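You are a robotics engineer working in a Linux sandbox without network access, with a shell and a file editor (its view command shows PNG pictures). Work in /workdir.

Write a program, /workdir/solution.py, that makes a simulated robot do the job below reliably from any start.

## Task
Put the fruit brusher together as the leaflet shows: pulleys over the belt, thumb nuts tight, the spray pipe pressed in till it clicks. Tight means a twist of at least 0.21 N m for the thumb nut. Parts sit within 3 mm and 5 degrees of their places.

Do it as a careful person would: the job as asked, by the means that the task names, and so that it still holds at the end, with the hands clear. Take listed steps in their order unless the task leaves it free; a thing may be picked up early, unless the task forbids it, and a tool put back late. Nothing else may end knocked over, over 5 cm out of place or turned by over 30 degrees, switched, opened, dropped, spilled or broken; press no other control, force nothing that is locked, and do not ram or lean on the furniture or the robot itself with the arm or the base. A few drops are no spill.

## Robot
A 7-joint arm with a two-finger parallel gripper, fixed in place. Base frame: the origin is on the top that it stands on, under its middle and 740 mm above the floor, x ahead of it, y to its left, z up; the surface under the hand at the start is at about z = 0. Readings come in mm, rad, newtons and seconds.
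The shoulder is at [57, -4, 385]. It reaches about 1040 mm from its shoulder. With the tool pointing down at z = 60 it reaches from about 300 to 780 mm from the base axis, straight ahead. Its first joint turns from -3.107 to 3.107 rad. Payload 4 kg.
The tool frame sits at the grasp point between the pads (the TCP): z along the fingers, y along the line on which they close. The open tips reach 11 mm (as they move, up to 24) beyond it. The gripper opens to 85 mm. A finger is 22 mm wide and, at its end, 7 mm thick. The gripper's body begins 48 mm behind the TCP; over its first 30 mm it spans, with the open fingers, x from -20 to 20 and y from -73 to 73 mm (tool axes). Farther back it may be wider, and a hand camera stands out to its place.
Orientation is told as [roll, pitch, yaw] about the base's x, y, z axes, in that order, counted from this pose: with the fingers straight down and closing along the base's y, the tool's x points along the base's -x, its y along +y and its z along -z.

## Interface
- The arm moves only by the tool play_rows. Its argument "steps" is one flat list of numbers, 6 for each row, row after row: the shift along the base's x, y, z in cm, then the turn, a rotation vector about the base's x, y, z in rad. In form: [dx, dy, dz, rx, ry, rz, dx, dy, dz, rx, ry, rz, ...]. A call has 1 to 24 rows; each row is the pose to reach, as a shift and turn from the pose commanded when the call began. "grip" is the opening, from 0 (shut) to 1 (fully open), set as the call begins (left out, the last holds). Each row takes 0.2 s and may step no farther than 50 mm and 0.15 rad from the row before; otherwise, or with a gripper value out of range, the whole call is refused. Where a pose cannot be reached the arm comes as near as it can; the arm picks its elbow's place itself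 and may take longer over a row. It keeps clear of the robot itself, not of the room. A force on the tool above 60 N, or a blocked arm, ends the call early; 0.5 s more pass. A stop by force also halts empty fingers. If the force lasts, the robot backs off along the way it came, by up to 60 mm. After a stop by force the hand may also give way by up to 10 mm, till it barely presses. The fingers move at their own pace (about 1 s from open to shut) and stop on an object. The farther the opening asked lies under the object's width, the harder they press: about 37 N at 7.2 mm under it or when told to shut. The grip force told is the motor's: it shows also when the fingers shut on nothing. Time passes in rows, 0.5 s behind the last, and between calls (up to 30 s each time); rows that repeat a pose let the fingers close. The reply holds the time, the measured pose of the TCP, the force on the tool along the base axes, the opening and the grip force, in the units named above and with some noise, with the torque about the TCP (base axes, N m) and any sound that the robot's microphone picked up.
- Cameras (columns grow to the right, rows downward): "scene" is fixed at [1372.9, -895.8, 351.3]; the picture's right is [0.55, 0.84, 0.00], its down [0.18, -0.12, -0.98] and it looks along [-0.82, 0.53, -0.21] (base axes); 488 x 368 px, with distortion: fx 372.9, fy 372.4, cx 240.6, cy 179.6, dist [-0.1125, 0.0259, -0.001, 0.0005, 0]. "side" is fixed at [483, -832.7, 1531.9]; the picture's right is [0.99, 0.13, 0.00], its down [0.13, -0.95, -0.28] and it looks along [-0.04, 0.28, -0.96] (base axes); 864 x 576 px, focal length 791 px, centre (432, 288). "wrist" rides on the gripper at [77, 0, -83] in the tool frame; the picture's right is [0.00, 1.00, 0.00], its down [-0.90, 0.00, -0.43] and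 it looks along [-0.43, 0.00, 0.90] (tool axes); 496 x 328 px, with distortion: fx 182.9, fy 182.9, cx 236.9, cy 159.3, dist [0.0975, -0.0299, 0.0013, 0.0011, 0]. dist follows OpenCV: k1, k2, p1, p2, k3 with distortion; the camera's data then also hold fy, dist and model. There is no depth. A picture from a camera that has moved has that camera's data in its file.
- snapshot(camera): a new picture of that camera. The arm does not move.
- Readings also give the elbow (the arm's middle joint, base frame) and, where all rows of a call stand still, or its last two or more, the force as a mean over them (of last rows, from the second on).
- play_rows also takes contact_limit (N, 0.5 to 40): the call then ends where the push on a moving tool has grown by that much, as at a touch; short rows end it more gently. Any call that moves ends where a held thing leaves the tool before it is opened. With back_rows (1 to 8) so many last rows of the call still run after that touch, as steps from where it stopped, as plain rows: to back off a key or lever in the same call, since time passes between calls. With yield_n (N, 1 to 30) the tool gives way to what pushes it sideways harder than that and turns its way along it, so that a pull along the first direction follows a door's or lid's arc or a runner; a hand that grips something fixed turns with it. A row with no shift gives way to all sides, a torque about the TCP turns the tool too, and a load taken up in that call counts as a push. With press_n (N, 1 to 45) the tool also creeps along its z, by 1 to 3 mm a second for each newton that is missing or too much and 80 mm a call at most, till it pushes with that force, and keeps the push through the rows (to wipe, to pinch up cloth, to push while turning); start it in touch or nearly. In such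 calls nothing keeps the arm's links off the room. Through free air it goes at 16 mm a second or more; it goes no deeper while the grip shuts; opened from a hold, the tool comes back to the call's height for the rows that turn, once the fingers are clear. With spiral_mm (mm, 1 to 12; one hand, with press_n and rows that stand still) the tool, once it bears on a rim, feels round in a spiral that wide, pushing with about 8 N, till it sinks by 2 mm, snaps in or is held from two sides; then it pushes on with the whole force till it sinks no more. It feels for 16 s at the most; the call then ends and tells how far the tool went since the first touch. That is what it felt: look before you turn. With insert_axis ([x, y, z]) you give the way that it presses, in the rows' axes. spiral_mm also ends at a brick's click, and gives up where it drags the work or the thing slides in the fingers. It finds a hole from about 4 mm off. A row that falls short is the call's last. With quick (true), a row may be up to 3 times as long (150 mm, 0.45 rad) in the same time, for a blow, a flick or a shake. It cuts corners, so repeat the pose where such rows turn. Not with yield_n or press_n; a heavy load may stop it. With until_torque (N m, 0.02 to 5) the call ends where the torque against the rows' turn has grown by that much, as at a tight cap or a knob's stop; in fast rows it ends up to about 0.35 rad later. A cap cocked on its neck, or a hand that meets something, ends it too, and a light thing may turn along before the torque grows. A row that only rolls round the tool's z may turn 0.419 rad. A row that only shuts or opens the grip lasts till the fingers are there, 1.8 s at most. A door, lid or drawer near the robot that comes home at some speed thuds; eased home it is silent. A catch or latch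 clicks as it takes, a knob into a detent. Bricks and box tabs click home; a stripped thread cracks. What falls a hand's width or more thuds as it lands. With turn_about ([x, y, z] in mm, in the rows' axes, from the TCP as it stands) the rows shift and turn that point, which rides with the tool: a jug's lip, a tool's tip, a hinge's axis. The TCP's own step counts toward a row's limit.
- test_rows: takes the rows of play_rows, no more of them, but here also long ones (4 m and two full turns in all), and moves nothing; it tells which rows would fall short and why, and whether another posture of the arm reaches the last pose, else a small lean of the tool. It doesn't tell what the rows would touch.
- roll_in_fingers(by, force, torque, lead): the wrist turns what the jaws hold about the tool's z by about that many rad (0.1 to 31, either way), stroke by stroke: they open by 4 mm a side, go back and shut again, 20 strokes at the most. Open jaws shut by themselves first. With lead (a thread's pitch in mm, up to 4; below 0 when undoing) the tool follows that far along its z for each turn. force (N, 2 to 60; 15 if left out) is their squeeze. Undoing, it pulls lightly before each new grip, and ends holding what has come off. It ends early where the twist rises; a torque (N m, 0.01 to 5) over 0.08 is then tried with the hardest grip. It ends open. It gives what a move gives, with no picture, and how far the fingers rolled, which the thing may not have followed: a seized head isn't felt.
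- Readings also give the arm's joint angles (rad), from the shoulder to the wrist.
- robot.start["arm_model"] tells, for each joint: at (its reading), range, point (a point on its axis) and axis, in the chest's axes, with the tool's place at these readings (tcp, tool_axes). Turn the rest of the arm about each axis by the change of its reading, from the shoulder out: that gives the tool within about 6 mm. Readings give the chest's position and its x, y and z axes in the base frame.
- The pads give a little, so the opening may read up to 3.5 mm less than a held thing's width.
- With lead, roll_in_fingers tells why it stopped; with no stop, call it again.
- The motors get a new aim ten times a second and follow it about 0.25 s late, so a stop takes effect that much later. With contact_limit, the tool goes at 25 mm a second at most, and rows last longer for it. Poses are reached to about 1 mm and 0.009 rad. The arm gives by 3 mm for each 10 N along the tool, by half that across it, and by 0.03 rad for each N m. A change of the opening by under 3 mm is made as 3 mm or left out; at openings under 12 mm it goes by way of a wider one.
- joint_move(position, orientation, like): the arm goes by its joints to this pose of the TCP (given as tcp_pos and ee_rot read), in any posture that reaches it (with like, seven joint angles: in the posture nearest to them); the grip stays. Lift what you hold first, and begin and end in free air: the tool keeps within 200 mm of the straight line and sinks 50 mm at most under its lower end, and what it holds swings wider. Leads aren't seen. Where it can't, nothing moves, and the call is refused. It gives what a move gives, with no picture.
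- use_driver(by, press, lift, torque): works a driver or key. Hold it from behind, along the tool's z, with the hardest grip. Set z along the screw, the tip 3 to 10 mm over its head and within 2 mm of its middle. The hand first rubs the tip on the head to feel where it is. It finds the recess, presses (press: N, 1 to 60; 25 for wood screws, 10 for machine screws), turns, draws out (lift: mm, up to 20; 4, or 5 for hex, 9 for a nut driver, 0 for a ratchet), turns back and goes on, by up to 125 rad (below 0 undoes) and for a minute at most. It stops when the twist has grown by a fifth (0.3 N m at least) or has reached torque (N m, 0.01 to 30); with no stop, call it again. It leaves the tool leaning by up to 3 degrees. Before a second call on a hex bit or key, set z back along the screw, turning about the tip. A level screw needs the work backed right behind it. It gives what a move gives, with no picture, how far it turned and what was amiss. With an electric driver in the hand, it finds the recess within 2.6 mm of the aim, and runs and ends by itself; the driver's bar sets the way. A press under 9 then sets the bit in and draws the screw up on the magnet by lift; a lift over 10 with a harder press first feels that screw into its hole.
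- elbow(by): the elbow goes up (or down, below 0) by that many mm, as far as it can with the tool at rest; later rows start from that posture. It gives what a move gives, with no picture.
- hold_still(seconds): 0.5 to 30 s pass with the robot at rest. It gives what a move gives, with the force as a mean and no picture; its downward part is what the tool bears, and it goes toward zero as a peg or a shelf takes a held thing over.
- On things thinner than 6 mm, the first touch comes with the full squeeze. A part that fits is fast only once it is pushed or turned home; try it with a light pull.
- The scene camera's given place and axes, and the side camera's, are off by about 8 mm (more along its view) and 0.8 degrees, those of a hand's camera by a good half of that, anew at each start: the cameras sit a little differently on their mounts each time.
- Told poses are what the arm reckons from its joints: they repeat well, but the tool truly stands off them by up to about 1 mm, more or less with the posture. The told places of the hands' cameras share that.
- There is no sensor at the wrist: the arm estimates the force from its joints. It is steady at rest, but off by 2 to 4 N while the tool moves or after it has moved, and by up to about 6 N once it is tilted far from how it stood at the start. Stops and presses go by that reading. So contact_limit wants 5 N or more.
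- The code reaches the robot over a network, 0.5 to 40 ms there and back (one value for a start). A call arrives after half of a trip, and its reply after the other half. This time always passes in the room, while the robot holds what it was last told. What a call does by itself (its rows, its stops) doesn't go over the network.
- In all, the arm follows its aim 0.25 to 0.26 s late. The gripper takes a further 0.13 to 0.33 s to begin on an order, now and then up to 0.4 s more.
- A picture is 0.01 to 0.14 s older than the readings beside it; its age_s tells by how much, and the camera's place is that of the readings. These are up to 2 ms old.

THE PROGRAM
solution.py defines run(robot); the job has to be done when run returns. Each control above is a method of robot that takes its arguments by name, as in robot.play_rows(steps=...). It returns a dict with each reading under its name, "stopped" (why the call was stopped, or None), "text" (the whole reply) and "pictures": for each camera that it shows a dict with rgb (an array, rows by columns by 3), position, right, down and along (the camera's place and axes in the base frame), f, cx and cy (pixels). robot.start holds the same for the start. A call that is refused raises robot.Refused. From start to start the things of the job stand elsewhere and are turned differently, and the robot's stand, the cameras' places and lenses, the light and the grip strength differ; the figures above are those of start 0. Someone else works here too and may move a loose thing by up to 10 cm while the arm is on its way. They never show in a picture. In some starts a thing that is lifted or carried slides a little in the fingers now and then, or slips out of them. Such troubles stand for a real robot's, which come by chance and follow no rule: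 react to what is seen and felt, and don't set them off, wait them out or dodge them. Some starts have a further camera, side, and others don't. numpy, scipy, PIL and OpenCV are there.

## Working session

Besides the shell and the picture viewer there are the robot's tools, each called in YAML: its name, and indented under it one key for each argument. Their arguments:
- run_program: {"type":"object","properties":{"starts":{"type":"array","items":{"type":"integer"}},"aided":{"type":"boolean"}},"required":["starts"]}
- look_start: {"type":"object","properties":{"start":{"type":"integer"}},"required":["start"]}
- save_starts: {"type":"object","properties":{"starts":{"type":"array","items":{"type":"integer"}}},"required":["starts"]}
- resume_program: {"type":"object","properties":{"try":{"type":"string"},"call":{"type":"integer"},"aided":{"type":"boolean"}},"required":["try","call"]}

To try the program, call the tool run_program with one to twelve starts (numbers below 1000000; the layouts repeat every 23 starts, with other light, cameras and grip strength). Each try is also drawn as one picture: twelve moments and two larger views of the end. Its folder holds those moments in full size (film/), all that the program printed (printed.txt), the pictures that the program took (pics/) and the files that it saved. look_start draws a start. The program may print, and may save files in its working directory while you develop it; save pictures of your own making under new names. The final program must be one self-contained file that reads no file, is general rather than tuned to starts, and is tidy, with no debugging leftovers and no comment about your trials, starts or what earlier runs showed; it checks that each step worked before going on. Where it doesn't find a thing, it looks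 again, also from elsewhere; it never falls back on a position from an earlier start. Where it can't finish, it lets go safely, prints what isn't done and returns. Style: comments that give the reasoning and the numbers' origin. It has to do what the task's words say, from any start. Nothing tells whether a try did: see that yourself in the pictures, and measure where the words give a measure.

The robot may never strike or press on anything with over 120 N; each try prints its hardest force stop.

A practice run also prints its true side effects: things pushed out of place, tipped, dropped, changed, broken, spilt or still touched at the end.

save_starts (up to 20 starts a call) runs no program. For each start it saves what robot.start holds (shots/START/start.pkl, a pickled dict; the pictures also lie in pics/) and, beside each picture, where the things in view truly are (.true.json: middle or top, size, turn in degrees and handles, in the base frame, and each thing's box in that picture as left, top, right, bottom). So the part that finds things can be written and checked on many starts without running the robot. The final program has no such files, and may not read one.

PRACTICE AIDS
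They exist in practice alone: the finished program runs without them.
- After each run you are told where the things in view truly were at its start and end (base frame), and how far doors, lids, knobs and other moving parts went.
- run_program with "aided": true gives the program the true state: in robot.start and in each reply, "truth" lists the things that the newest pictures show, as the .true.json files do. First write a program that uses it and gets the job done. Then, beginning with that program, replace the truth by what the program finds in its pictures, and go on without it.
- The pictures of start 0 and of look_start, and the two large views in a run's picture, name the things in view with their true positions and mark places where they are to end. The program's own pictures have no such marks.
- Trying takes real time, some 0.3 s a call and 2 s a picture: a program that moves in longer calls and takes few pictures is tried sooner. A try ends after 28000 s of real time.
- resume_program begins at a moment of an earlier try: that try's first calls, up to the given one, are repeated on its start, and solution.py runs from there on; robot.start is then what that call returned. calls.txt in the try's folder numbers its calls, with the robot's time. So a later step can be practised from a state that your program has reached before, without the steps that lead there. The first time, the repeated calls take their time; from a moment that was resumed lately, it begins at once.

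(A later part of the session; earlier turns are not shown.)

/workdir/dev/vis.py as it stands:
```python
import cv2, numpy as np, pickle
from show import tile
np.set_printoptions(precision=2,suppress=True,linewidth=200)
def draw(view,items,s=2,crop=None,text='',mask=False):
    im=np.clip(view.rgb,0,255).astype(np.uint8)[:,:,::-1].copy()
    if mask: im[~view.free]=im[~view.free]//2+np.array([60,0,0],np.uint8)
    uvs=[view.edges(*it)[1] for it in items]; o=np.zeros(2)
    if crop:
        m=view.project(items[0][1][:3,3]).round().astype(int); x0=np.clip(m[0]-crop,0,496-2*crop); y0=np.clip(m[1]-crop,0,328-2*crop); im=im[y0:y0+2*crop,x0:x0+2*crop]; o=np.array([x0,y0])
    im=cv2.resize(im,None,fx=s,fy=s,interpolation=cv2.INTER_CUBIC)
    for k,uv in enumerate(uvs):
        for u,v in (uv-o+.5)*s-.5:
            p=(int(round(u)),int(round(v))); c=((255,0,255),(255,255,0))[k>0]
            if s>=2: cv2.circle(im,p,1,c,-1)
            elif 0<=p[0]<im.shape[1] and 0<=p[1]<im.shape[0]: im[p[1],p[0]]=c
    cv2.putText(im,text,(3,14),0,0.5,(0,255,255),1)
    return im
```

```bash
cd /workdir; cat src/e_finding.py
```

```text
# ----------------------------------------------------------------------- finding things

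CELL = 2.5  # mm per cell of a top view: about one pixel from the survey's height


def ramp(value, low, high):
    return np.clip((value - low) / (high - low), 0, 1)


@functools.lru_cache(maxsize=64)
def colour_map(view, colour):
    """How much each pixel has of a colour, 0 to 1.  Ratios make it blind to brightness."""
    r, g, b = np.moveaxis(np.log(cv2.GaussianBlur(view.rgb, (0, 0), 0.6) + 8), -1, 0)
    green = ramp(g - r, 0.06, 0.2) * ramp(g - b, -0.1, 0.03)
    if colour == "green":
        return green
    if colour == "blue":
        return ramp(b - r, 0.3, 0.6) * ramp(b - g, 0.15, 0.35)
    if colour == "red":
        return ramp((r - g) - 1.3 * (g - b), 0.08, 0.3) * ramp(r - b, 0.1, 0.3)
    if colour == "yellow":
        return ramp((g - b) - 1.5 * (r - g), 0.15, 0.45) * ramp(r - b, 0.1, 0.25)
    # Pale is whatever is less orange than this picture's wood, which cancels a colour cast.
    wooden = view.free & (r - b > 0.27) & (r - g > 0.1) & (g - b > 0.1) & (r - b < 1) & (g > 3.9)
    if wooden.sum() < 500:
        return np.zeros_like(r)
    warmth, light = np.median((r - b)[wooden]), np.median(g[wooden])
    if colour == "wood":
        return ramp(np.abs(warmth - (r - b)), 0.25, 0.15)
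    return (ramp(warmth - (r - b), 0.1, 0.3) * ramp(g - light, -0.7, -0.35)
            * ramp(warmth - (r - b), 1.0, 0.8) * (1 - green))


def top_view(views, colour, origin, xs, ys, height, known=None):
    """A level slice through the room: in each cell, how far the views agree on the colour.

    A thing shows at its true place from every side only in a slice through it.  Views count
    by their sharpness, and not where `known` solids hide the cell.
    Gives the slice and the pose of its first cell.
    """
    corner = origin @ shift(xs[0], ys[0], height)
    size = round((xs[1] - xs[0]) / CELL), round((ys[1] - ys[0]) / CELL)
    columns, rows = np.meshgrid(np.arange(size[0]), np.arange(size[1]))
    cells = apply(corner, np.stack([columns, rows, 0 * rows], -1) * CELL)
    coarse = cells[1::4, 1::4]
    total, weights = np.zeros(rows.shape, np.float32), np.zeros(rows.shape, np.float32)
    for view in views:
        rays = coarse - view.eye
        weight = (300 / np.linalg.norm(rays, axis=-1)) ** 3 * view.sees(coarse)
        seen = weight > 0
        if known is not None:
            weight[seen] *= ~known.hide(coarse[seen], view.eye)
        pixels = view.project(cells).astype(np.float32)
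        weight = cv2.resize(weight.astype(np.float32), size) * view.lookup(view.free, pixels)
        total += weight * cv2.remap(colour_map(view, colour), pixels, None, cv2.INTER_LINEAR)
        weights += weight
    return total / (weights + 0.01), corner


def patches(image, corner, size, rim, least):
    """Poses of the patches of this length and width that stand out from their rim, best first."""
    height, width = image.shape
    inner = tuple(2 * round(s / CELL / 2) + 1 for s in size)
    outer = tuple(s + 2 * round(rim / CELL) for s in inner)
    share = inner[0] * inner[1] / (outer[0] * outer[1])
    side = math.ceil(math.hypot(height, width))
    best, best_yaw = np.zeros_like(image), np.zeros_like(image)
    # Turn in steps that move the patch's ends by a third of its width; a square needs none.
    count = 1 if size[0] == size[1] else max(12, math.ceil(math.pi * size[0] / size[1] * 1.5))
    for yaw in np.arange(count) * math.pi / count:
        warp = cv2.getRotationMatrix2D((width / 2, height / 2), yaw / DEG, 1)
        warp[:, 2] += (side - width) / 2, (side - height) / 2
        turned = cv2.warpAffine(image, warp, (side, side))
        score = (cv2.blur(turned, inner) - cv2.blur(turned, outer)) / (1 - share)
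        score = cv2.warpAffine(score, warp, (width, height), flags=cv2.WARP_INVERSE_MAP | 1)
        best_yaw[score > best] = yaw
        best = np.maximum(best, score)
    while best.max() > least:
        row, column = map(int, np.unravel_index(best.argmax(), best.shape))
        yaw = float(best_yaw[row, column])
        yield corner @ upright(column * CELL, row * CELL, 0, yaw)
        around = ((column, row), (inner[0] + min(inner) / 2, inner[1] + min(inner) / 2), yaw / DEG)
        cv2.fillConvexPoly(best, cv2.boxPoints(around).round().astype(np.int32), 0)


LEVEL = (5, 5, 0.3, 1e-4, 1e-4, 0.2)    # freedom of a thing that stands on the table
LEANING = (9, 9, 0.5, 0.01, 1e-3, 0.1)  # and of the leaflet, whose lean may differ a little


def best_views(views, point, count, others=None):
    """The nearest few views in which the point and its surroundings are in plain sight."""
    probes = point + 12 * np.array([X, -X, Y, -Y, 0 * Z])

    def plain(view):
        seen = view.sees(probes)
        if others is not None:
            seen &= ~others.hide(probes, view.eye)
        return seen.sum() >= 4

    nearest = sorted(views, key=lambda view: np.linalg.norm(view.eye - point))
    return list(itertools.islice(filter(plain, nearest), count))


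def find_frame(views):
    """The frame's pose, or None.  Its green gives a place, its edges must then bear it out."""
    image, corner = top_view(views, "green", np.eye(4), (-400, 1000), (-950, 950), 25)
    for patch in itertools.islice(patches(image, corner, (260, 200), 50, 0.3), 3):
        near = best_views(views, patch[:3, 3], 2)
        if not near:
            continue
        places = [patch @ upright(0, 0, -25, (quarter * 90 + k * 3) * DEG)
                  for quarter in range(4) for k in range(-4, 5)]
        place = search(near, FRAME, places, 40)
        place, share = fit(near, FRAME, place, (9, 9, 12, 0.01, 0.01, 0.1),
                           reaches=(5, 5, 4, 3, 3, 2, 1.5))
        # The frame is nearly alike from both ends; only the belt settles which is which.
        belt = apply(place, line((-100, 110, 50), (100, 110, 50), 20)[:, :3])
        red = max(view.lookup(colour_map(view, "red"), view.project(belt)).mean() for view in near)
        if share > 0.5 and red > 0.25:
            return upright(place[0, 3], place[1, 3], 0, yaw_of(place))
    return None


def find_leaflet(views, frame):
    """The leaflet's pose, or None.  It stands somewhere behind the belt and faces the frame.

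    Its lower edge and corners are a step from wood to pale, which no line of its print is.
    """
    pairs = [(on_leaflet(u, 10), (u, -12, 0)) for u in np.linspace(-200, 200, 12)]
    pairs += [(on_leaflet(side * 200, v), on_leaflet(side * 220, v))
              for side in (-1, 1) for v in range(6, 50, 8)]
    spots = apply(frame, list(itertools.product(range(-330, 270, 7), range(110, 370, 7), [0])))
    best, best_place = -math.inf, None
    for yaw in yaw_of(frame) + np.arange(-20, 21, 2) * DEG:
        points = spots[:, None, None] + apply(turn(Z, yaw), pairs)
        steps = np.zeros(len(spots))
        for view in views:
            pixels = view.project(points)
            pale = view.lookup(colour_map(view, "pale"), pixels)
            steps += ((pale[..., 0] - pale[..., 1]) * view.lookup(view.free, pixels).all(-1)).sum(1)
        if steps.max() > best:
            best, best_place = steps.max(), upright(*spots[steps.argmax()], yaw)
    known = Solids(moved(frame, FRAME.solids) + STAND)
    place = search(views, LEAFLET, [best_place @ turn(Z, k * DEG) for k in range(-3, 4)], 15, known)
    place, share = fit(views, LEAFLET, place, LEANING, known, (5, 3, 2, 1.5))
    return place if share > 0.55 and best > 0.4 * len(pairs) * len(views) else None


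def find_table(views, frame, known):
    """The table's outline: the hull of all stretches of wood larger than a sheet of paper."""
    wood, corner = top_view(views, "wood", frame, (-800, 800), (-450, 550), 0, known)
    wood = cv2.morphologyEx((wood > 0.6).astype(np.uint8), cv2.MORPH_OPEN, np.ones((9, 9)))
    _, labels = cv2.connectedComponents(wood)
    rows, columns = np.nonzero(wood * (np.bincount(labels.ravel())[labels] * CELL ** 2 > 200 ** 2))
    points = np.r_[apply(corner, CELL * np.c_[columns, rows, 0 * rows]), apply(frame, FRAME.points)]
    return cv2.convexHull(points[:, :2].astype(np.float32))


def inset(table, points):
    """How far inside the table's outline the outermost of these points is."""
    return min(cv2.pointPolygonTest(table, (float(x), float(y)), True) for x, y, _ in points)


def read_leaflet(views, leaflet, others):
    """The rollers in their order from the sockets on, or None if that is not plain to see.

    The last panel shows the brusher from above with the sockets on the left; the rollers are
    four stripes 19 mm apart in it.
    """
    stripes = [apply(leaflet, [on_leaflet(127.5 + 19 * k + du, v) for du in (-3, 0, 3)
                               for v in range(48, 78, 6)]) for k in range(4)]
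    for view in best_views(views, stripes[2][7], 3, others):
        if not view.sees(np.concatenate(stripes)).all():
            continue
        colours = [view.lookup(view.rgb, view.project(stripe)).mean(0) + 8 for stripe in stripes]
        warmth = np.array([math.log(r / b) for r, _, b in colours])
        if (warmth > 0.5).sum() == 2 and (warmth < 0.1).sum() == 2:
            return [SPONGE if w > 0.5 else BRUSH for w in warmth]
    return None


SURE, LIKELY, POSSIBLE = 0.72, 0.52, 0.4  # shares of a part's edge points that lie on edges


def locate(views, shape, spot, span, others, rests):
    """The pose of a loose part that lies near this spot in one of these rests, and its share.

    A long part lies about along the spot's x axis, a small one may be turned any way.
    """
    turns = np.arange(0, 180, 12) if shape.patch[0] == shape.patch[1] else np.arange(-6, 7, 3)
    fits = []
    for rest in rests:
        for half in (0, 180):
            places = [spot @ turn(Z, (half + angle) * DEG) @ rest for angle in turns]
            place = search(views, shape, places, span, others)
            place, share = fit(views, shape, place, LEVEL, others, (2.5, 2, 1.5),
                               about=place @ inverse(rest))
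            # It takes a fall to lie otherwise than usual, so that has to fit clearly better.
            fits.append((share - 0.08 * (rest is not shape.rests[0]), place, share))
        merit, place, share = max(fits, key=lambda found: found[0])
        if merit > SURE:
            break
    if shape is BLOCK and place[2, 2] > 0.9 and not shows_slot(views, place):
        place = place @ shift(0, 0, 30) @ turn(X, math.pi)
    return place, share


def shows_slot(views, place):
    """A block's outline is the same upside down, but then its top has one even shade."""
    points = apply(place, [[(x, y, 30) for y in range(-4, 5, 2)] for x in range(-7, 8)])
    shades = [view.lookup(view.rgb, view.project(points)).mean((1, 2)) for view in views]
    return any(np.ptp(shade) > 0.05 * shade.max() for shade in shades)


def on_ground(frame, spot):
    """The spot, set on the table or, if it is over that, on the frame's plate."""
    x, y, _ = apply(inverse(frame), spot[:3, 3])
    over_plate = -149 < x < 124 and -102 < y < 121
    return upright(spot[0, 3], spot[1, 3], PLATE_TOP * over_plate, yaw_of(spot))


def find_parts(views, shape, frame, table, area, known, count):
    """What may be `count` parts of this shape in an area round the frame, and some more.

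    Gives pairs of a pose and the share of edges that bear it out, the best first.
    """
    found = []
    # One slice, just under the parts' tops, serves all the rests that are about as high.
    heights = [max(0.8 * apply(rest, shape.points)[:, 2].max(), rest[2, 3]) for rest in shape.rests]
    groups = [shape.rests] if np.ptp(heights) < 15 else [[rest] for rest in shape.rests]
    for rests, height in zip(groups, heights):
        image, corner = top_view(views, shape.colour, frame, *area, height, known)
        # Taking away what is much wider than the part rids the slice of the floor.
        width = round((shape.patch[1] + 30) / CELL)
        image = cv2.morphologyEx(image, cv2.MORPH_TOPHAT, np.ones((width, width)))
        spots = (on_ground(frame, patch) for patch in patches(image, corner, shape.patch, 8, 0.15))
        spots = (spot for spot in spots if inset(table, [spot[:3, 3]]) > -10
                 and known.clearance(apply(spot, [(0, 0, 12)])) > 3)
        for spot in itertools.islice(spots, 2 * count + 6):
            near = best_views(views, spot[:3, 3] + height * Z, 3, known)
            if near and sum(share > SURE for _, share in found) < count + 2:
                place, share = locate(near, shape, spot, 10, known, rests)
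                # One view alone cannot tell a part from a like patch at another depth.
                found.append((place, share if len(near) > 1 else min(share, LIKELY + 0.01)))
    return sorted((pair for pair in found if pair[1] > POSSIBLE), key=lambda pair: -pair[1])


def colour_poses(views, shape, near, alike, table):
    """Poses at any height and tilt that cover the part's colour in every view, the best first.

    Of many poses drawn at random round the place `near`, the best climb by ever smaller steps.
    Where the hand shows, the floor, or known solids that are `alike` in colour, a pixel says
    little.
    """
    random = np.random.default_rng(0)
    points = random.choice(skin(shape.painted, 4), 80) - shape.middle
    (x, y), (length, width), angle = cv2.minAreaRect(table)
    top = [(upright(x, y, 0, angle * DEG), np.array([length / 2, width / 2, 0]), False)]
    maps = []
    for view in views:
        weight = np.where(view.covered(top) > view.covered(alike), 1, 0.3)
        maps.append(np.where(view.free, weight * colour_map(view, shape.colour), 0.3))

    def cover(middles, axes, blur):
        placed = middles[:, None] + points @ axes.transpose(0, 2, 1)
        return sum(view.lookup(cv2.GaussianBlur(image, (0, 0), blur), view.project(placed)).mean(1)
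                   for view, image in zip(views, maps))

    middles = near * [1, 1, 0] + random.uniform((-160, -160, 5), (160, 160, 125), (30000, 3))
    axes = Rotation.from_quat(random.normal(size=(30000, 4))).as_matrix()
    best = np.argsort(-cover(middles, axes, 3))[:400]
    middles, axes = middles[best], axes[best]
    for step in np.geomspace(12, 0.6, 200):
        spin = Rotation.from_rotvec(random.normal(0, step / shape.size, middles.shape)).as_matrix()
        trial = middles + random.normal(0, step / 2, middles.shape), spin @ axes
        better = cover(*trial, 0.5 + step / 4) > cover(middles, axes, 0.5 + step / 4)
        middles[better], axes[better] = trial[0][better], trial[1][better]
    return [pose(middles[i], axes[i]) @ pose(-shape.middle)
            for i in np.argsort(-cover(middles, axes, 0.5))[:80]]


def settle(views, shape, places, known):
    """The best pose near these for a part that lies on other things, and its share.

    The best fits are jolted and turned over a few times, to get them out of near misses.
    """
    random = np.random.default_rng(0)

    def judge(place):
        sigma = [6] * 3 + [6 / shape.size] * 3
        place, share = fit(views, shape, place, sigma, known, (4, 3, 2, 1.5))
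        # It must lie on something, and not in it; the plain hulls may overlap by a few mm.
        room = known.clearance(apply(place, np.r_[shape.points, [shape.middle]]))
        return place, share - 0.03 * max(room - 3, -4 - room, 0)

    def jolt(place):
        over = turn(np.eye(3)[random.integers(3)], random.choice([0, 0, 90, -90, 180]) * DEG)
        change = nudge(random.normal(0, [3] * 3 + [3 / shape.size] * 3))
        return place @ pose(shape.middle) @ change @ over @ pose(-shape.middle)

    fits = list(map(judge, places))
    for _ in range(4):
        fits = sorted(fits, key=lambda pair: -pair[1])[:5]
        fits += [judge(jolt(place)) for place, _ in fits for _ in range(8)]
    place, share = max(fits, key=lambda pair: pair[1])
    return out_of_table(shape, place), share


def out_of_table(shape, place):
    """Depth is what a picture tells least well, and no part reaches into the table."""
    return raised(place, max(0, -apply(place, shape.points)[:, 2].min()))


def find_seated(views, shape, seats, known):
    """The best pose for a part that has fallen into one of these seats, and its share."""
    places = [seat @ upright(0, 0, height, angle * DEG) for seat in seats for height in (0, 7)
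              for angle in ((-15, 0, 15) if shape is NUT else (0,))]
    return max((fit(views, shape, place, (1, 1, 4, 0.05, 0.05, 0.1), known) for place in places),
               key=lambda pair: pair[1], default=(None, 0))
```

```bash
cd /workdir; cat src/g_workshop.py; cat dev/D.py dev/ed.py
```

```text
# ------------------------------------------------------------------------- the workshop

# Where to look, in the frame's own frame: a ring of places about 250 apart, which is half of
# what one picture covers, so that each part shows in several.
TABLE_AREA = (-640, 680), (-330, 330)
SURVEY = ((-200, 60), (-440, 60), (-440, -170), (-200, -190), (50, -190), (290, -170),
          (520, -150), (520, 90), (290, 110), (100, 150))


class Workshop:
    """Knows where everything is, and moves the camera to find out."""

    def __init__(self, robot):
        self.robot, self.arm = robot, Arm(robot)
        self.mount = np.eye(4)
        self.frame = self.leaflet = self.table = self.order = None
        self.things = []
        self.racked = []    # the poses of rollers in the rack; it stays when they are gone
        self.stand = None   # the pose of the pipe in its stand, likewise
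        self.lost_at = {shape: [] for shape in COUNTS}  # where such parts went missing
        self.spins = itertools.cycle((0, 45, -45))  # so that each hunt looks from other sides

    @property
    def holders(self):
        solids = [solid for place in self.racked for solid in moved(place, RACK)]
        return solids + ([] if self.stand is None else moved(self.stand, PIPE_STAND))

    def parts(self, *without):
        return [solid for thing in self.things if thing not in without
                for solid in moved(thing.place, thing.shape.room)]

    def scenery(self, *without):
        solids = STAND + self.parts(*without)
        for place, shape in ((self.frame, FRAME), (self.leaflet, LEAFLET)):
            if place is not None:
                solids += moved(place, shape.room)
        return solids

    def background(self, shape, *without):
        """What may hide a part of this shape.  A part's own holder overlaps it, so is left out."""
        return Solids(self.scenery(*without) + ([] if HANDLING[shape].holder else self.holders))

    def loose(self, *shapes):
        """The parts of these shapes that are still to be fitted, the nearest first."""
        loose = [thing for thing in self.things if thing.shape in shapes and not thing.fitted]
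        return sorted(loose, key=lambda thing: np.linalg.norm(thing.middle[:2] - SHOULDER[:2]))

    def missing(self, shape):
        return COUNTS[shape] - sum(thing.shape is shape for thing in self.things)

    # Looking

    def look(self):
        picture = self.robot.snapshot(camera="wrist")["pictures"]["wrist"]
        return View(picture, self.arm.tool, self.arm.width, self.mount)

    def travel(self, tools):
        """Take the empty hand to the first of these poses that it can get to, and can open at."""
        floor = 280 if self.leaflet is None else 110  # the leaflet is 265 high, the pipe 106
        obstacles, load = Solids(self.scenery() + self.holders + TABLE), Load(self.arm.width)
        for tool in tools:
            points = apply(tool, np.r_[load.all, hand_points(OPEN)])
            if obstacles.clearance(points) < ROOM or points[:, 2].min() < floor:
                continue
            way = route(self.arm.kinematics, self.arm.aim, self.arm.joints, tool, load, obstacles,
                        floor)
            if way:
                with contextlib.suppress(Setback):
                    self.arm.follow(way[0])
                    return True
        return False

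    def look_at(self, target, distance, **wishes):
        """A list with a view of the target; it is empty if the camera cannot get there."""
        if not self.travel(viewpoints(target, distance, **wishes)):
            return []
        if self.arm.width < OPEN - 5:
            self.arm.grip(OPEN)  # open fingers hide the least
        return [self.look()]

    def tour(self, distance, twist=0.0):
        return [view for x, y in SURVEY
                for view in self.look_at(apply(self.frame, (x, y, 0)), distance, twist=twist)]

    def rest(self):
        """Take the hand up clear of everything, and set the arm at ease there."""
        arm = self.arm
        bearing = polar(pose(self.frame[:3, 3], DOWN))[0]
        places = [from_polar([bearing, radius, 390, 0, 0, 0]) for radius in (480, 560, 400)]
        with contextlib.suppress(Setback):
            if not self.travel(places):
                arm.feel(straight(arm.aim, raised(backed(arm.aim, 50), 50), 5), 15)
                if not self.travel(places):
                    return
            arm.ease_posture()

    def survey(self):
        """Find the frame, the leaflet, the table and the parts, and read the leaflet."""
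        arm = self.arm
        arm.go(raised(arm.aim, max(0, 390 - arm.aim[2, 3])))
        if arm.joints[1] < 0 or abs(arm.joints[2]) > 1.3:
            with contextlib.suppress(Setback):
                arm.ease_posture()
        views = self.find_fixtures() + self.tour(320)
        fixed = Solids(STAND + moved(self.frame, FRAME.solids))
        self.leaflet, _ = fit(views, LEAFLET, search(views, LEAFLET, [self.leaflet], 20, fixed),
                              LEANING, fixed, (4, 3, 2))
        self.table = find_table(views, self.frame, Solids(self.scenery()))
        self.order = read_leaflet(views, self.leaflet, fixed)
        for distance, twist in itertools.product((300, 230, 380), (0, 90)):
            if self.order is None:
                closer = self.look_at(apply(self.leaflet, on_leaflet(156, 60)), distance,
                                      twist=twist * DEG)
                self.order = read_leaflet(closer, self.leaflet, fixed)
        if self.order is None:
            raise GiveUp("the order of the rollers could not be read")
        self.take_stock(views)
        # A part that isn't known is also an obstacle that isn't known.
        if any(map(self.missing, COUNTS)):
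            self.take_stock(views + self.tour(260, 90 * DEG))

    def find_fixtures(self):
        """Find the frame and the leaflet, and calibrate the camera.  Gives the views taken."""
        views = []
        for distance, bearing in itertools.product((470, 400), (0, -45, 45, -90, 90)):
            views += self.look_at(SHOULDER * X + 480 * rot(Z * bearing * DEG) @ X, distance)
            self.frame = find_frame(views[-3:])
            if self.frame is not None:
                break
        else:
            raise GiveUp("the frame was not found")
        for x, y in itertools.product((0, -150, 150), (130, 0)):
            views += self.look_at(apply(self.frame, (x, y, 0)), 450)
            self.calibrate(views, 3)
            self.leaflet = find_leaflet(views[-3:], self.frame)
            if self.leaflet is not None:
                break
        else:
            raise GiveUp("the leaflet was not found")
        # Views from well apart in turn and lean tell the mount's errors from the frame's.
        for spin in (0, 40, -40):
            for twist, outward, sideways in ((0, 35, 0), (130, 0, 15), (0, -10, 0), (-130, 0, -15)):
                views += self.look_at(apply(self.frame, (0, 0, 40)), 250,
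                                      twist=(twist + spin) * DEG, outward=outward * DEG,
                                      sideways=sideways * DEG)
            if self.calibrate(views, 5) > SURE:
                break
        return views

    def calibrate(self, views, passes):
        """Mend the mount and the frame's pose, by some 7 mm a pass.  Gives how well they fit."""
        near = best_views(views, apply(self.frame, (0, 0, 40)), 7)
        for _ in range(passes if near else 0):
            self.frame = fit_mount(near, FRAME, self.frame)
        return agreement(near, FRAME, self.frame)

    def take_stock(self, views, area=TABLE_AREA):
        """Add the missing parts that these views show.  What is unsure gets a closer look."""
        for shape in filter(self.missing, COUNTS):
            for place, share in find_parts(views, shape, self.frame, self.table, area,
                                           self.background(shape), self.missing(shape)):
                room = self.background(shape).clearance(apply(place, shape.core))
                if not self.missing(shape) or room < 0:
                    continue
                thing = Thing(shape, place)
                self.things.append(thing)
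                if share > SURE and place[2, 2] > 0.9:
                    self.mind_holder(thing)
                    continue
                closer = self.look_at(thing.middle, 240) + best_views(views, thing.middle, 1)
                # The table's rim alone can bear out half of the pipe's edges.
                least = 0.6 if shape is PIPE else LIKELY
                if not closer or not self.relocate(thing, closer, 20, least):
                    self.things.remove(thing)

    def mind_holder(self, thing):
        """A stored part tells where its holder is."""
        if thing.stored and thing.shape is PIPE:
            self.stand = thing.place
        elif thing.stored:
            self.racked = [place for place in self.racked if apart(place, thing.place)[0] > 60]
            self.racked.append(thing.place)

    def relocate(self, thing, views, span, least=LIKELY):
        """Bring a loose part's pose up to date, if the views show it near where it was."""
        shape, others = thing.shape, self.background(thing.shape, thing)
        if thing.perched:
            place = search(views, shape, [thing.place], span, others)
            place, share = fit(views, shape, place, (2, 2, 2, 0.05, 0.05, 0.05), others)
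        else:
            along = thing.place[:3, :3] @ shape.rests[0][0, :3]
            spot = on_ground(self.frame, upright(*thing.middle, math.atan2(along[1], along[0])))
            # From above, one view may take the pipe's crossbar for the same at another height.
            rests = shape.rests
            if shape is PIPE and len(views) == 1:
                rests = rests[:1] if thing.stored else rests[1:]
            place, share = locate(views, shape, spot, span, others, rests)
        note("relocate", thing, place, share, views)
        if share < least:
            return False
        thing.place = thing.twin(out_of_table(shape, place))
        self.mind_holder(thing)
        return True

    def add_perched(self, shape, near, views):
        """Add a missing part that these views show on or in other things near this place."""
        known = Solids(self.scenery() + self.holders + TABLE)
        alike = self.parts(*(thing for thing in self.things if thing.shape.colour != shape.colour))
        alike += STAND + moved(self.leaflet, LEAFLET.solids) + moved(self.frame, [BELT])
        vacant = [self.frame @ seat for seat in SEATS[shape] if all(
            apart(self.frame @ seat, thing.place)[0] > 12 for thing in self.things)]
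        place, share = find_seated(views, shape, vacant, known)
        if share < SURE:
            guesses = colour_poses(views, shape, near, alike, self.table)
            place, share = settle(views, shape, guesses, known)
        note("perched", shape, place, share, views, near, self)
        thing = Thing(shape, place, perched=True)
        # With the part out of sight, the best fit may be one of its kind that is known already.
        if share < POSSIBLE or any(np.linalg.norm(other.middle - thing.middle) < 12
                                   for other in self.things):
            return
        self.things.append(thing)
        if share < SURE:
            closer = [view for side in (-1, 1) for view in self.look_at(
                thing.middle, 210, twist=side * 50 * DEG, sideways=side * 15 * DEG)]
            thing.place, share = settle(closer + views[:1], shape, [place], known)
            note("perched", shape, thing.place, share, closer + views[:1], near, self)
            if share < LIKELY:
                self.things.remove(thing)

    def hunt_near(self, shape, near, spin):
        """Look for a missing part round this place: on the table, then on other things."""
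        x, y, _ = apply(inverse(self.frame), near)
        views = []
        for twist, outward, sideways in ((0, 5, 0), (100, 20, 10), (-100, -5, -15)):
            if self.missing(shape):
                views += self.look_at(np.r_[near[:2], 40], 280, twist=(twist + spin) * DEG,
                                      outward=outward * DEG, sideways=sideways * DEG)
                if len(views) > 1:
                    self.take_stock(views, ((x - 300, x + 300), (y - 300, y + 300)))
        if len(views) > 1 and self.missing(shape):
            self.add_perched(shape, near, views)

    def hunt(self, shape):
        """Look for the missing parts of a shape: where they were lost, then all over the table."""
        spin = next(self.spins) if self.missing(shape) else 0
        # The last two places count, as what was lost last may have been a false find.
        for near in self.lost_at[shape][:-3:-1]:
            self.hunt_near(shape, near, spin)
        for distance, twist in ((320, 0), (260, 90)):
            if self.missing(shape):
                self.take_stock(self.tour(distance, (twist + spin) * DEG))

    def forget(self, thing):
        self.things.remove(thing)
        elsewhere = [near for near in self.lost_at[thing.shape]
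                     if np.linalg.norm((near - thing.middle)[:2]) > 60]
        self.lost_at[thing.shape] = elsewhere + [thing.middle]


def note(*args):
    pass
from S import *
from vis import *
import glob, time, json
def pics(path): return [f for f in sorted(glob.glob(path+'/pics/*_wrist.png'),key=lambda f:int(f.split('/')[-1].split('_')[0]))[1:]]
def load(path, fresh=False):
    r=pickle.load(open(path+'/rec.pkl','rb'))
    mount=np.eye(4) if fresh else r['mount'].copy()
    V=[]; F=pics(path)
    for p,tool,op,ci in r['shots']:
        p=dict(p); p['rgb']=cv2.imdecode(p['rgb'],1) if 'rgb' in p else cv2.imread(F[len(V)])[:,:,::-1]; v=View(p,tool,op,mount); v.call=ci; v.index=len(V); V.append(v)
    r['V']=V; r['mount']=mount
    return r
SURV=sorted(glob.glob('/workdir/runs/01[34]_*'))
def lay_of(path): return int(path.split('start')[-1])%23
def sub(p, a, b):
    p='/workdir/'+p; s=open(p).read(); assert s.count(a)==1, (p,s.count(a),a); open(p,'w').write(s.replace(a,b))
def between(p, a, b, new):
    p='/workdir/'+p; s=open(p).read(); i=s.index(a); j=len(s) if b is None else s.index(b,i); open(p,'w').write(s[:i]+new+s[j:])
```

```bash
cd /workdir; sed -n 1,330p src/h_job.py
```

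```text
# ------------------------------------------------------------------------------ the job

PITCH = 1.25   # of the studs' M8 thread
TIGHT = 0.4    # 0.21 is asked for; the wrist's estimate of a twist is only good to about 0.15
FASTENED = (NUT, PIPE)
STANDING = (BLOCK, NUT, PIPE)  # what can fall over and be stood up; the pipe's legs end flat
FEEL = 3.0     # the last mm down to the table are felt for, not planned: a finger may land first
MOST_MOVES = 5  # off the frame, two quarter turns to right it, nearer, and one to spare
NO_PLAN = 100  # the cost of a part that has to be fetched first: more than that of any grasp


class Hold:
    """The poses that a held part may have in one view, and how well the view bears them out.

    Flat pads fix a part but for a slide along them and a turn about the jaws' axis.
    The pipe can also swivel about its crossbar.
    """

    def __init__(self, view, grasp):
        self.view, self.shape = view, grasp.thing.shape
        self.expected = view.tool @ inverse(grasp.grip)
        self.count = max(len(view.edges(self.shape, self.expected)[0]), 25)
        self.pads = view.tool @ shift(0, 0, finger_tip(grasp.width) - 8)
        self.roll, self.swivels, self.slips = 0.003, [0], [self.slid]
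        if self.shape is PIPE:
            # A swivel takes the least force, so it comes first where a slide would look the same.
            self.slips = [self.swivelled, self.slid]
            self.roll, self.swivels = 0.02, np.arange(-9, 10, 1.5)
            bar, jaws = self.expected[:3, 1], self.pads[:3, 1]
            self.pads[:3, :3] = orthonormal(np.column_stack([bar, jaws, np.cross(bar, jaws)]))

    def merit(self, place):
        """How well the edges bear a pose out, less a price for the slip that it needs.

        A pose that hides most of the part behind the fingers must not win by its few edges.
        """
        match = Match(self.view, self.shape, place, None, 1.5)
        distance, angle = apart(place @ inverse(self.expected) @ self.pads, self.pads)
        price = 0.1 * ((distance / 12) ** 2 + (angle / (20 * DEG)) ** 2)
        return match.merit / max(match.count, self.count) - price

    def turned(self, angle, swivel):
        about_pads = turn(Y, angle * DEG) @ turn(X, swivel * DEG)
        return self.pads @ about_pads @ inverse(self.pads) @ self.expected

    def refined(self, place, sigma):
        return fit([self.view], self.shape, place, sigma, about=self.pads)[0]

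    def in_place(self, swivel=0):
        return self.refined(self.turned(0, swivel), (0.8, 0.8, 0.6, self.roll, 0.01, 0.004))

    def swivelled(self):
        return max(map(self.in_place, self.swivels), key=self.merit)

    def slid(self):
        """The best pose after a slide of up to 9 mm and a turn of up to 24 degrees."""
        found = []
        for middle, span in ((0, 4), (0, 9), (-16, 9), (16, 9)):
            starts = [self.turned(middle + angle, swivel)
                      for angle in range(-8, 9, 2) for swivel in self.swivels]
            start = search([self.view], self.shape, starts, span, plane=self.pads[:3, [0, 2]].T)
            found.append(self.refined(start, (3, 0.8, 3, 2 * self.roll, 0.05, 0.004)))
        return max(found, key=self.merit)


class Job(Workshop):
    """Fits the parts, one after the other."""

    def __init__(self, robot):
        super().__init__(robot)
        self.held = None   # the grasp, while a part is in the fingers
        self.lost = []     # the shapes that have to be looked for
        self.misses = []   # tool poses at which a grip has failed
        self.detour = []   # the places that the pipe's stand has been slid away from
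        self.doubts = []   # what was done, but could not be confirmed
        self.fast = False  # whether the last part taken was then screwed tight or clicked in

    def planner(self, thing):
        return Planner(self.arm.kinematics, thing, self.scenery(thing), self.holders)

    def lose(self, thing):
        self.forget(thing)
        self.lost.append(thing.shape)
        self.held = None

    # Choosing

    def untried(self, thing):
        return [grasp for grasp in grasps(thing)
                if not any(within(grasp.tool, miss, 8, 10 * DEG) for miss in self.misses)]

    def plan_fit(self, thing, seats, steepest):
        """A grasp, the path to it, the goal, and the one of these (shape, seat) pairs it is for."""
        handling = thing.handling
        own = [seat for shape, seat in seats if shape is thing.shape]
        goals = [(0, raised(self.frame @ seat @ twin, handling.drop))
                 for seat in own for twin in handling.twins]
        fitting = [grasp for grasp in self.untried(thing)
                   if grasp.fitting and grasp.slant < steepest]
        if thing.perched:  # a tilted part is best taken with the hand tilted alike
            fitting.sort(key=lambda grasp: grasp.cost + (grasp.slant / 0.5) ** 2)
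        plan = self.planner(thing).plan(self.arm.aim, self.arm.joints, fitting, lambda _: goals,
                                        handling.entry - handling.drop + PEEK)
        return plan and (*plan, min(own, key=lambda seat: apart(self.frame @ seat, plan[2])[0]))

    def plan_fetch(self, thing, candidates):
        """The same for a move to a better place to take it from, which has no seat.

        A part that has fallen over is stood up on the way, if any grasp allows of that.
        """
        plan_for = functools.partial(self.planner(thing).plan, self.arm.aim, self.arm.joints)
        toppled = thing.shape in STANDING and thing.place[2, 2] < 0.7
        righting = [grasp for grasp in candidates if toppled and grasp.righted() is not None]
        plan = (plan_for(righting, lambda g: self.resting_goals(g, g.righted(), 0), PEEK)
                or plan_for(candidates, lambda g: self.resting_goals(g, g.resting(), 50), PEEK))
        return plan and (*plan, None)

    def choose(self, seats):
        """The next move, or None.  The nearest parts go first, which clears the way to the rest.

        A part that cannot be taken the way it has to go in is first set down in a better place;
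        so is one that has fallen onto other things, as it is hard to tell there which way is up.
        Only the pipe leaves no doubt about that.
        """
        loose = self.loose(*(shape for shape, _ in seats))
        plans = itertools.chain(
            (self.plan_fit(thing, seats, thing.handling.steepest) for thing in loose
             if not thing.perched or thing.shape is PIPE),
            (self.plan_fetch(thing, self.untried(thing)) for thing in loose
             if thing.moves < MOST_MOVES and not (thing.shape is PIPE and thing.stored)),
            (self.plan_fit(thing, seats, math.pi) for thing in loose))
        return next(filter(None, plans), None)

    def choose_neighbour(self, shapes):
        """A move that takes a loose part of another shape away from one of these, or None."""
        plans = (self.plan_fetch(other, self.untried(other))
                 for thing in self.loose(*shapes) for other in self.loose(*COUNTS)
                 if other.shape not in shapes and other.shape is not PIPE and other.moves < 2
                 and np.linalg.norm(other.middle - thing.middle) < 130)
        return next(filter(None, plans), None)

    def resting_goals(self, grasp, axes, least):
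        """(cost, pose) pairs for setting the part down on free table within easy reach.

        It lies with these axes but for a turn about the vertical, at `least` this far away.
        """
        thing, shape = grasp.thing, grasp.thing.shape
        others = Solids(self.scenery(thing) + self.holders)
        here = polar(pose(thing.middle, DOWN))[0]
        # To right a part the hand has to lean every way, which it can only do nearer in.
        far = 480 if shape in STANDING and axes[2, 2] < 0.7 else 660
        goals = []
        for x, y in itertools.product(range(-450, 451, 30), range(-240, 181, 30)):
            spot = apply(self.frame, (x, y, 0))
            bearing, radius = polar(pose(spot, DOWN))[:2]
            distance = np.linalg.norm((spot - thing.middle)[:2])
            rim = inset(self.table, [spot])
            # An upright hand reaches the table from 240 to 730 out.
            if (distance < least or not 330 < radius < 710 or rim < 45
                    or others.clearance(np.array([spot + 3 * Z, spot + 60 * Z]), 60) < 40):
                continue
            # Should the part fall over, it must still be on the table.
            cost = distance / 400 + max(0, radius - far) / 40 + max(0, 50 + shape.size - rim) / 20
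            for swivel in np.arange(-90, 91, 30) * DEG:
                goal = pose(spot, rot(Z * (bearing - here + swivel)) @ axes) @ pose(-shape.middle)
                goal = raised(goal, FEEL - apply(goal, shape.points)[:, 2].min())
                room = others.clearance(apply(goal, shape.points[::3]), 45)
                if room > 22 and inset(self.table, apply(goal, shape.points[[0, -1]])) > 15:
                    goals.append((cost + (45 - room) / 12, goal))
        return goals

    # Taking and setting down

    def take(self, grasp, path):
        """Go to the part, look at it again from close by, and grip it."""
        arm, thing = self.arm, grasp.thing
        arm.grip(grasp.opening)
        arm.follow(path)
        planned = thing.place
        if not self.relocate(thing, [self.look()], 10):
            self.lose(thing)
            raise Setback(f"a {thing.shape.name} is not where it was")
        if not within(planned, thing.place, 5, 6 * DEG):
            raise Setback(f"a {thing.shape.name} lies otherwise than planned")
        arm.go(backed(grasp.tool, BACK - 15))
        touched = arm.feel(straight(arm.aim, grasp.tool, 5), 12)
        if not touched:
            arm.grip(0)
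        # The pads give by up to 3.5; a part gripped askew may stay on its corners.
        if touched or not -3.6 < arm.width - grasp.width < (16 if grasp.askew else 3.5):
            self.misses.append(grasp.tool)
            self.lose(thing)
            arm.grip(grasp.opening)
            arm.go(backed(grasp.tool, BACK), 20)
            raise Setback(f"the fingers missed a {thing.shape.name}")
        grasp.close()
        self.held, self.fast = grasp, False

    def lift(self):
        """Lift the held part.  If it is caught, it goes back the way it came and is let go."""
        arm, thing = self.arm, self.held.thing
        corners = [arm.aim] + self.held.lift
        way = corners[:1] + [tool for a, b in zip(corners, corners[1:])
                             for tool in straight(a, b, 5)]
        if arm.feel(way[1:], 20):
            reached = np.argmin([apart(tool, arm.tool)[0] for tool in way])
            arm.feel(way[reached::-1], 20)
            self.misses.append(way[0])
            self.let_go()
            self.lose(thing)
            raise Setback(f"a {thing.shape.name} is caught")

    def carry(self, goal, height):
        grasp = self.held
        path = self.planner(grasp.thing).carry(grasp, self.arm.aim, self.arm.joints, goal, height)
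        if path is None:
            raise NoWay(f"there is no way to carry a {grasp.thing.shape.name}")
        self.arm.follow(path)
        if self.arm.width < grasp.width - 5:
            raise Dropped(f"a {grasp.thing.shape.name} has slipped out")

    def let_go(self):
        """Open the fingers a little, and back off along them."""
        arm, grasp = self.arm, self.held
        grasp.thing.place = arm.tool @ inverse(grasp.grip)
        self.held = None
        arm.grip(max(arm.width, grasp.width) + RELEASE)
        arm.follow([backed(arm.aim, distance) for distance in (8, 16, 25, 40, BACK)])

    def set_down(self, goal):
        """Lower the held part till the table bears it, let go, and see how it lies."""
        arm, grasp, thing = self.arm, self.held, self.held.thing
        self.carry(goal, PEEK)
        seen = self.follow_slip(self.look())
        # Where the hand has room for that, it makes up for a slip.
        if self.planner(thing).can_put(grasp, goal):
            arm.go(raised(goal @ inverse(seen) @ arm.tool, PEEK), 10)
        arm.feel(straight(arm.aim, raised(arm.aim, -PEEK - FEEL - 3), 2), 7)
        self.let_go()
        thing.place = raised(goal, -FEEL)
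        thing.perched = thing.shape is PIPE and goal[2, 2] > 0.9  # upright, but not in its stand
        if not self.relocate(thing, [self.look()], 14):
            self.lose(thing)

    # Making room

    def make_room(self, shapes):
        """Slide the pipe's stand aside, if that is what keeps the hand from a part."""
        for pipe, thing in itertools.product(self.loose(PIPE), self.loose(*shapes)):
            if thing is pipe or not pipe.stored or thing.moves >= MOST_MOVES or self.detour[2:]:
                continue
            home = pipe.place
            with self.stand_at(pipe, raised(home, -1000)):  # out of everything's way
                others = Solids(self.scenery() + self.holders)
                takeable = filter(self.planner(thing).can_take, self.untried(thing))
                wanted = list(itertools.islice(takeable, 12))
                if not self.plan_fetch(thing, wanted):
                    continue
            hands = [np.concatenate([apply(tool, hand_points(grasp.opening)) for tool in
                                     (grasp.tool, grasp.lift[-1], backed(grasp.tool, BACK + 30))])
                     for grasp in wanted]
            for place in itertools.islice(stand_places(home, others, self.table), 200):
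                there = Solids(moved(place, PIPE.room + PIPE_STAND))
                freed = [grasp for grasp, hand in zip(wanted, hands) if there.clearance(hand) > 15]
                with self.stand_at(pipe, place):
                    helps = freed and self.plan_fetch(thing, freed)
                plan = helps and self.planner(pipe).plan_slide(self.arm.aim, self.arm.joints, place)
                if plan:
                    self.detour.append(home)
                    self.slide(*plan, place)
                    return True
        return False

    @contextlib.contextmanager
    def stand_at(self, pipe, place):
        """Suppose for a while that the pipe and its stand are at this place."""
        home, pipe.place, self.stand = pipe.place, place, place
        try:
            yield
        finally:
            pipe.place = self.stand = home

    def slide(self, grasp, path, goal):
        """Slide the stand by the pipe that is in it.  That takes 3 N, so 10 N are a touch."""
        pipe = grasp.thing
        note("slide", pipe.place, goal)
        self.take(grasp, path)
        try:
            self.arm.feel([raised(place @ grasp.grip, 1)
                           for place in straight(pipe.place, pipe.twin(goal), 5, 0.04)], 10)
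        finally:
            self.let_go()
        if not self.relocate(pipe, [self.look()], 10):
            self.lose(pipe)

    def slide_back(self):
        """Take the stand back by one leg of its detour.  True once it is home."""
        if not self.detour:
            return True
        for pipe in self.loose(PIPE):
            goal = pipe.twin(self.detour[-1])
            if pipe.is_at(goal, 8, 5 * DEG):
                self.detour.pop()
                return not self.detour
            plan = self.planner(pipe).plan_slide(self.arm.aim, self.arm.joints, goal)
            if plan is None:
                self.rest()
                raise NoWay("there is no way to slide the pipe's stand back")
            self.slide(*plan, goal)
        return False

    # Putting in

    def follow_slip(self, view, suspect=False):
        """The held part's pose in this view.  If it has slid in the fingers, the grasp follows."""
        grasp = self.held
        # A brush's rings can pass for its end, so the case for a slip has to be a clearer one.
        margin = 0.02 if suspect else 0.15 if grasp.thing.shape is BRUSH else 0.07
        hold = Hold(view, grasp)
        seen = hold.in_place()
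        for slip in hold.slips:
            other = slip()
            note("held", grasp, hold.expected, seen, hold.merit(seen), other, hold.merit(other), view, hold.merit(other) > hold.merit(seen) + margin, True)
            if hold.merit(other) > hold.merit(seen) + margin:
                seen, grasp.grip = other, inverse(other) @ view.tool
        return seen

    def frame_in(self, view, thing, place):
```

```bash
cd /workdir; sed -n 330,620p src/h_job.py
```

```text
    def frame_in(self, view, thing, place):
        """The frame's pose as this view has it, best near a part that is at this place."""
        others = Solids(self.parts(thing) + moved(place, thing.shape.room))
        frame, share = fit([view], FRAME, self.frame, (1.5, 1.5, 1.5, 0.004, 0.004, 0.005), others,
                           about=pose(place[:3, 3], self.frame[:3, :3]))
        note("frame", frame, share, view, others, self.frame)
        return frame if share > LIKELY else self.frame

    def measure(self, goal, suspect):
        """The tool's pose that brings the held part to the goal, from one picture of both.

        What errs in the camera's pose errs alike for the part and the frame, and drops out.
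        """
        view = self.look()
        seen = self.follow_slip(view, suspect)
        frame = self.frame_in(view, self.held.thing, seen)
        return frame @ inverse(self.frame) @ goal @ inverse(seen) @ view.tool

    def insert(self, goal):
        """Lower the held part to its goal; where it catches, feel round, then measure anew."""
        arm, thing = self.arm, self.held.thing
        entry = thing.handling.entry - thing.handling.drop
        self.carry(goal, entry + PEEK)
        for attempt in range(3):
            put = self.measure(goal, attempt > 0)
            if not within(raised(put, entry + PEEK), arm.aim, 4, 3 * DEG):
                # After a slip the hand needs another pose, and another look from there.
                if not self.planner(thing).can_put(self.held, goal):
                    raise Setback(f"a {thing.shape.name} has slid too far in the fingers")
                arm.go(raised(put, entry + PEEK), 10)
                put = self.measure(goal, attempt > 0)
            arm.go(raised(put, entry + 5), 10)
            # Short rows where it may catch; the last 1.5 mm make sure that it is down.
            heights = [*np.arange(entry + 3, entry - 4, -2), *np.arange(entry - 7, 2, -4), 1, -1.5]
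            arm.feel([raised(put, height) for height in heights], 12)
            note("insert", thing, attempt, arm.tool[:3, 3] - put[:3, 3], arm.reply)
            # The pipe's catches hold it up by a few mm till it is pressed.
            highest = put[2, 3] + (7 if thing.shape is PIPE else 3)
            if arm.tool[2, 3] > highest:
                arm.press(12, spiral_mm=3.5)
                note("spiral", thing, attempt, arm.tool[:3, 3] - put[:3, 3], arm.reply)
            # Legs that are in the sockets meet a stop there; beside them they would go on down.
            if thing.shape is PIPE and arm.tool[2, 3] < highest:
                arm.press(15)
                note("press", 15, arm.tool[:3, 3] - put[:3, 3], arm.reply["wrist_force"])
            if put[2, 3] - 9 < arm.tool[2, 3] < highest:
                return put
            # The search may have tilted the part, so it is set straight on the way up.
            arm.go(raised(put, entry + PEEK), 5)
        raise Setback(f"a {thing.shape.name} does not go in")

    def sits(self, thing, seat, view):
        """Whether the view shows the part within the task's 3 mm and 5 degrees of its seat."""
        shape, others = thing.shape, Solids(self.scenery(thing))
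        seat = self.frame_in(view, thing, self.frame @ seat) @ seat
        if shape is NUT:  # it may have come to rest at any turn
            turned = [seat @ turn(Z, angle * DEG) for angle in range(0, 45, 3)]
            seat = pose(seat[:3, 3], search([view], shape, turned, 2, others)[:3, :3])
        place, share = fit([view], shape, seat, (1, 1, 2, 0.02, 0.02, 0.02), others)
        note("inspect", thing, seat, place, share, view, others)
        return share > LIKELY and within(place, seat, 3, 5 * DEG)

    def confirm(self, thing, seat):
        """Look at a part that was let go in its seat, from other sides too if need be."""
        views = itertools.chain([self.look()], (
            view for twist in (0, 90, -90)
            for view in self.look_at(thing.middle, 200, twist=twist * DEG, outward=25 * DEG)))
        return any(self.sits(thing, seat, view) for view in views)

    def screw(self, put):
        """Turn the held nut down its stud.  True if it came to a stop at the torque asked for."""
        arm, grasp = self.arm, self.held
        self.held = None
        # The wrist has to turn about the stud's own axis, whatever the grip was like.
        nut = put @ inverse(grasp.grip)
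        upright_hand = pose(apply(nut, (0, 0, 9 + finger_tip(grasp.width))),
                            rot(Z * yaw_of(arm.aim[:3, :3] @ DOWN)) @ DOWN)
        if not within(upright_hand, put, 1.5, 1.5 * DEG):
            arm.grip(grasp.width + 2 * RELEASE)
            arm.go(upright_hand, 5)
        # Six turns take it down; twice that is allowed for a thread that is slow to take.
        tight = any(arm.roll(25, lead=PITCH, torque=TIGHT) for _ in range(3))
        note("screw", arm.tool, arm.reply)
        note("twist", self, grasp)
        arm.grip(grasp.width + 2 * RELEASE)
        arm.go(backed(arm.aim, BACK), 15)
        return tight

    def click(self):
        """Press the held pipe in, harder and harder.  True if it clicked in and stayed in."""
        arm = self.arm
        # At about 30 N the pipe begins to slide in the fingers.
        for force in (21, 27, 33):
            if "snap" not in arm.heard:
                arm.press(force)
                note("press", force, arm.tool[:3, 3], arm.reply["wrist_force"])
        self.let_go()
        return arm.heard.rfind("snap") > arm.heard.rfind("pop")

    def put_in(self, goal, seat):
        """Put the held part into its seat, make it fast if it needs that, and check it."""
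        thing, shape = self.held.thing, self.held.thing.shape
        self.arm.heard = ""
        put = self.insert(goal)
        if shape in FASTENED:
            self.fast = self.screw(put) if shape is NUT else self.click()
        else:
            self.let_go()
        thing.place = self.frame @ seat
        slack = shape in FASTENED and not self.fast
        if slack or not self.confirm(thing, seat):
            # If it turns up it is fitted anew; if it doesn't, it can only be in the seat.
            self.forget(thing)
            self.hunt(shape)
            if not self.missing(shape):
                raise Setback(f"a {shape.name} does not sit right")
            self.things.append(thing)
            self.doubts.append(f"a {shape.name} was not {'made fast' if slack else 'seen to sit'}")
        thing.fitted = True

    def fit_one(self, seats):
        """Make one move toward filling one of these (shape, seat) pairs.  Gives it once filled."""
        shapes = {shape for shape, _ in seats}
        # A part that was lost may have turned up in its seat.  There a nut has any turn.
        for shape, seat in seats:
            for thing in self.loose(shape) if self.fast or shape not in FASTENED else []:
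                if thing.is_at(self.frame @ seat, 3, 25 * DEG):
                    thing.fitted = True
                    return [seat]
        plan = self.choose(seats)
        if plan is None:
            self.rest()
            plan = self.choose(seats)
        if plan is None and self.make_room(shapes):
            return None
        plan = plan or self.choose_neighbour(shapes)
        if plan is None:
            self.misses = []
            self.things = [thing for thing in self.things if thing not in self.loose(*shapes)]
            self.lost += shapes
            raise NoWay(f"no {seats[0][0].name} can be found and reached")
        grasp, path, goal, seat = plan
        note("plan", grasp, goal, seat, self.arm)
        self.take(grasp, path)
        self.lift()
        if seat is None:
            grasp.thing.moves += 1
            self.set_down(goal)
            return None
        self.put_in(goal, seat)
        return [seat]

    # Going on after a setback

    def persist(self, step):
        """Call the step till it gives a result, with a new look after each setback."""
        setbacks, dead_ends, trouble = 0, 0, "it takes too many moves"
        for _ in range(25):
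            try:
                while self.lost:
                    self.hunt(self.lost.pop())
                # The arm's own choice of elbow drifts, and winds the third joint up.
                if abs(self.arm.joints[2]) > 1.0:
                    self.rest()
                result = step()
                if result:
                    return result
            except Setback as setback:
                note("setback", setback, self.arm)
                setbacks, dead_ends = setbacks + 1, dead_ends + isinstance(setback, NoWay)
                trouble = str(setback)
                self.recover(setback)
                if setbacks == 12 or dead_ends == 4:
                    break
                if setbacks % 4 == 0:  # something may be there that isn't known
                    self.things = [thing for thing in self.things if thing.fitted]
                    self.lost = list(COUNTS)
        raise GiveUp(trouble)

    def recover(self, setback):
        """Count a fallen part as lost, or put a held one down."""
        arm, grasp = self.arm, self.held
        if grasp is None:
            return
        thing, goals = grasp.thing, None
        while self.held is not None:
            thing.place = arm.tool @ inverse(grasp.grip)
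            if isinstance(setback, Dropped) or arm.width < grasp.width - 5:
                self.lose(thing)
                return
            if goals is None:
                goals = self.resting_goals(grasp, grasp.resting(), 0)
                goals = self.planner(thing).best_goals(grasp, goals, 10)
            if not goals:
                raise GiveUp(f"a {thing.shape.name} could not be put down")
            try:
                self.set_down(goals.pop(0)[1])
            except Setback as again:
                setback = again

    # The leaflet's steps

    def fit_all(self, shape):
        seats = SEATS[shape]
        while seats:
            done, = self.persist(lambda: self.fit_one([(shape, seat) for seat in seats]))
            seats = [seat for seat in seats if seat is not done]
        self.persist(self.slide_back)

    def axle_options(self, filled):
        """For each seat that a roller may go to next, the cost of the handiest order from there.

        The fingers need one side of a roller free, so the row grows outward from its first.
        In the rack, too, a neighbour can be in the way, so each order is planned through.
        """
        options = {}
        for k in {min(filled) - 1, max(filled) + 1} & {0, 1, 2, 3} if filled else range(4):
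            plans = (self.plan_fit(thing, [(thing.shape, AXLES[k])], math.pi)
                     for thing in self.loose(self.order[k]))
            plan = next(filter(None, plans), None)
            options[k] = NO_PLAN * (4 - len(filled))
            if plan is not None:
                grasp, _, goal, _ = plan
                thing, home = grasp.thing, grasp.thing.place
                thing.place, thing.fitted = goal, True
                rest = min(self.axle_options(filled + [k]).values(), default=0)
                thing.place, thing.fitted = home, False
                options[k] = grasp.cost + strain(goal @ grasp.grip) + rest
        return options

    def next_axles(self, filled):
        """The best (shape, seat) pair; all that are next, if no roller can go in directly."""
        options = self.axle_options(filled)
        return [(self.order[k], AXLES[k]) for k in options if options[k] == min(options.values())]

    def fit_rollers(self):
        filled = []
        while len(filled) < 4:
            done, = self.persist(lambda: self.fit_one(self.next_axles(filled)))
            filled += [k for k, seat in enumerate(AXLES) if seat is done]
        self.persist(self.slide_back)

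    def assemble(self):
        self.survey()
        self.fit_all(BLOCK)
        self.fit_rollers()
        for shape in (BAR, NUT, PIPE):
            self.fit_all(shape)

    def leave(self):
        """Let go of what is held only where something bears it, tidy up, and clear the hand."""
        arm = self.arm
        if self.held is not None:
            with contextlib.suppress(Setback):
                arm.feel(straight(arm.aim, raised(arm.aim, -arm.aim[2, 3]), 5), 8)
            with contextlib.suppress(Setback):
                self.let_go()
        with contextlib.suppress(GiveUp):
            self.persist(self.slide_back)
        if self.frame is not None:
            self.rest()

    def report(self):
        left = [f"{shape.name} ({count - done} of {count})" for shape, count in COUNTS.items()
                for done in [sum(thing.shape is shape and thing.fitted for thing in self.things)]
                if done < count]
        lines = ["Not fitted: " + ", ".join(left)] * bool(left)
        lines += ["Not done: the pipe's stand is not back in its place"] * bool(self.detour)
        lines += ["Unsure: " + doubt for doubt in self.doubts]
        return "\n".join(lines) or "The fruit brusher is put together."


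def run(robot):
    job = Job(robot)
    try:
        job.assemble()
    except (GiveUp, Setback, robot.Refused) as trouble:
        print(f"Stopped: {trouble}")
    job.leave()
    print(job.report())
```

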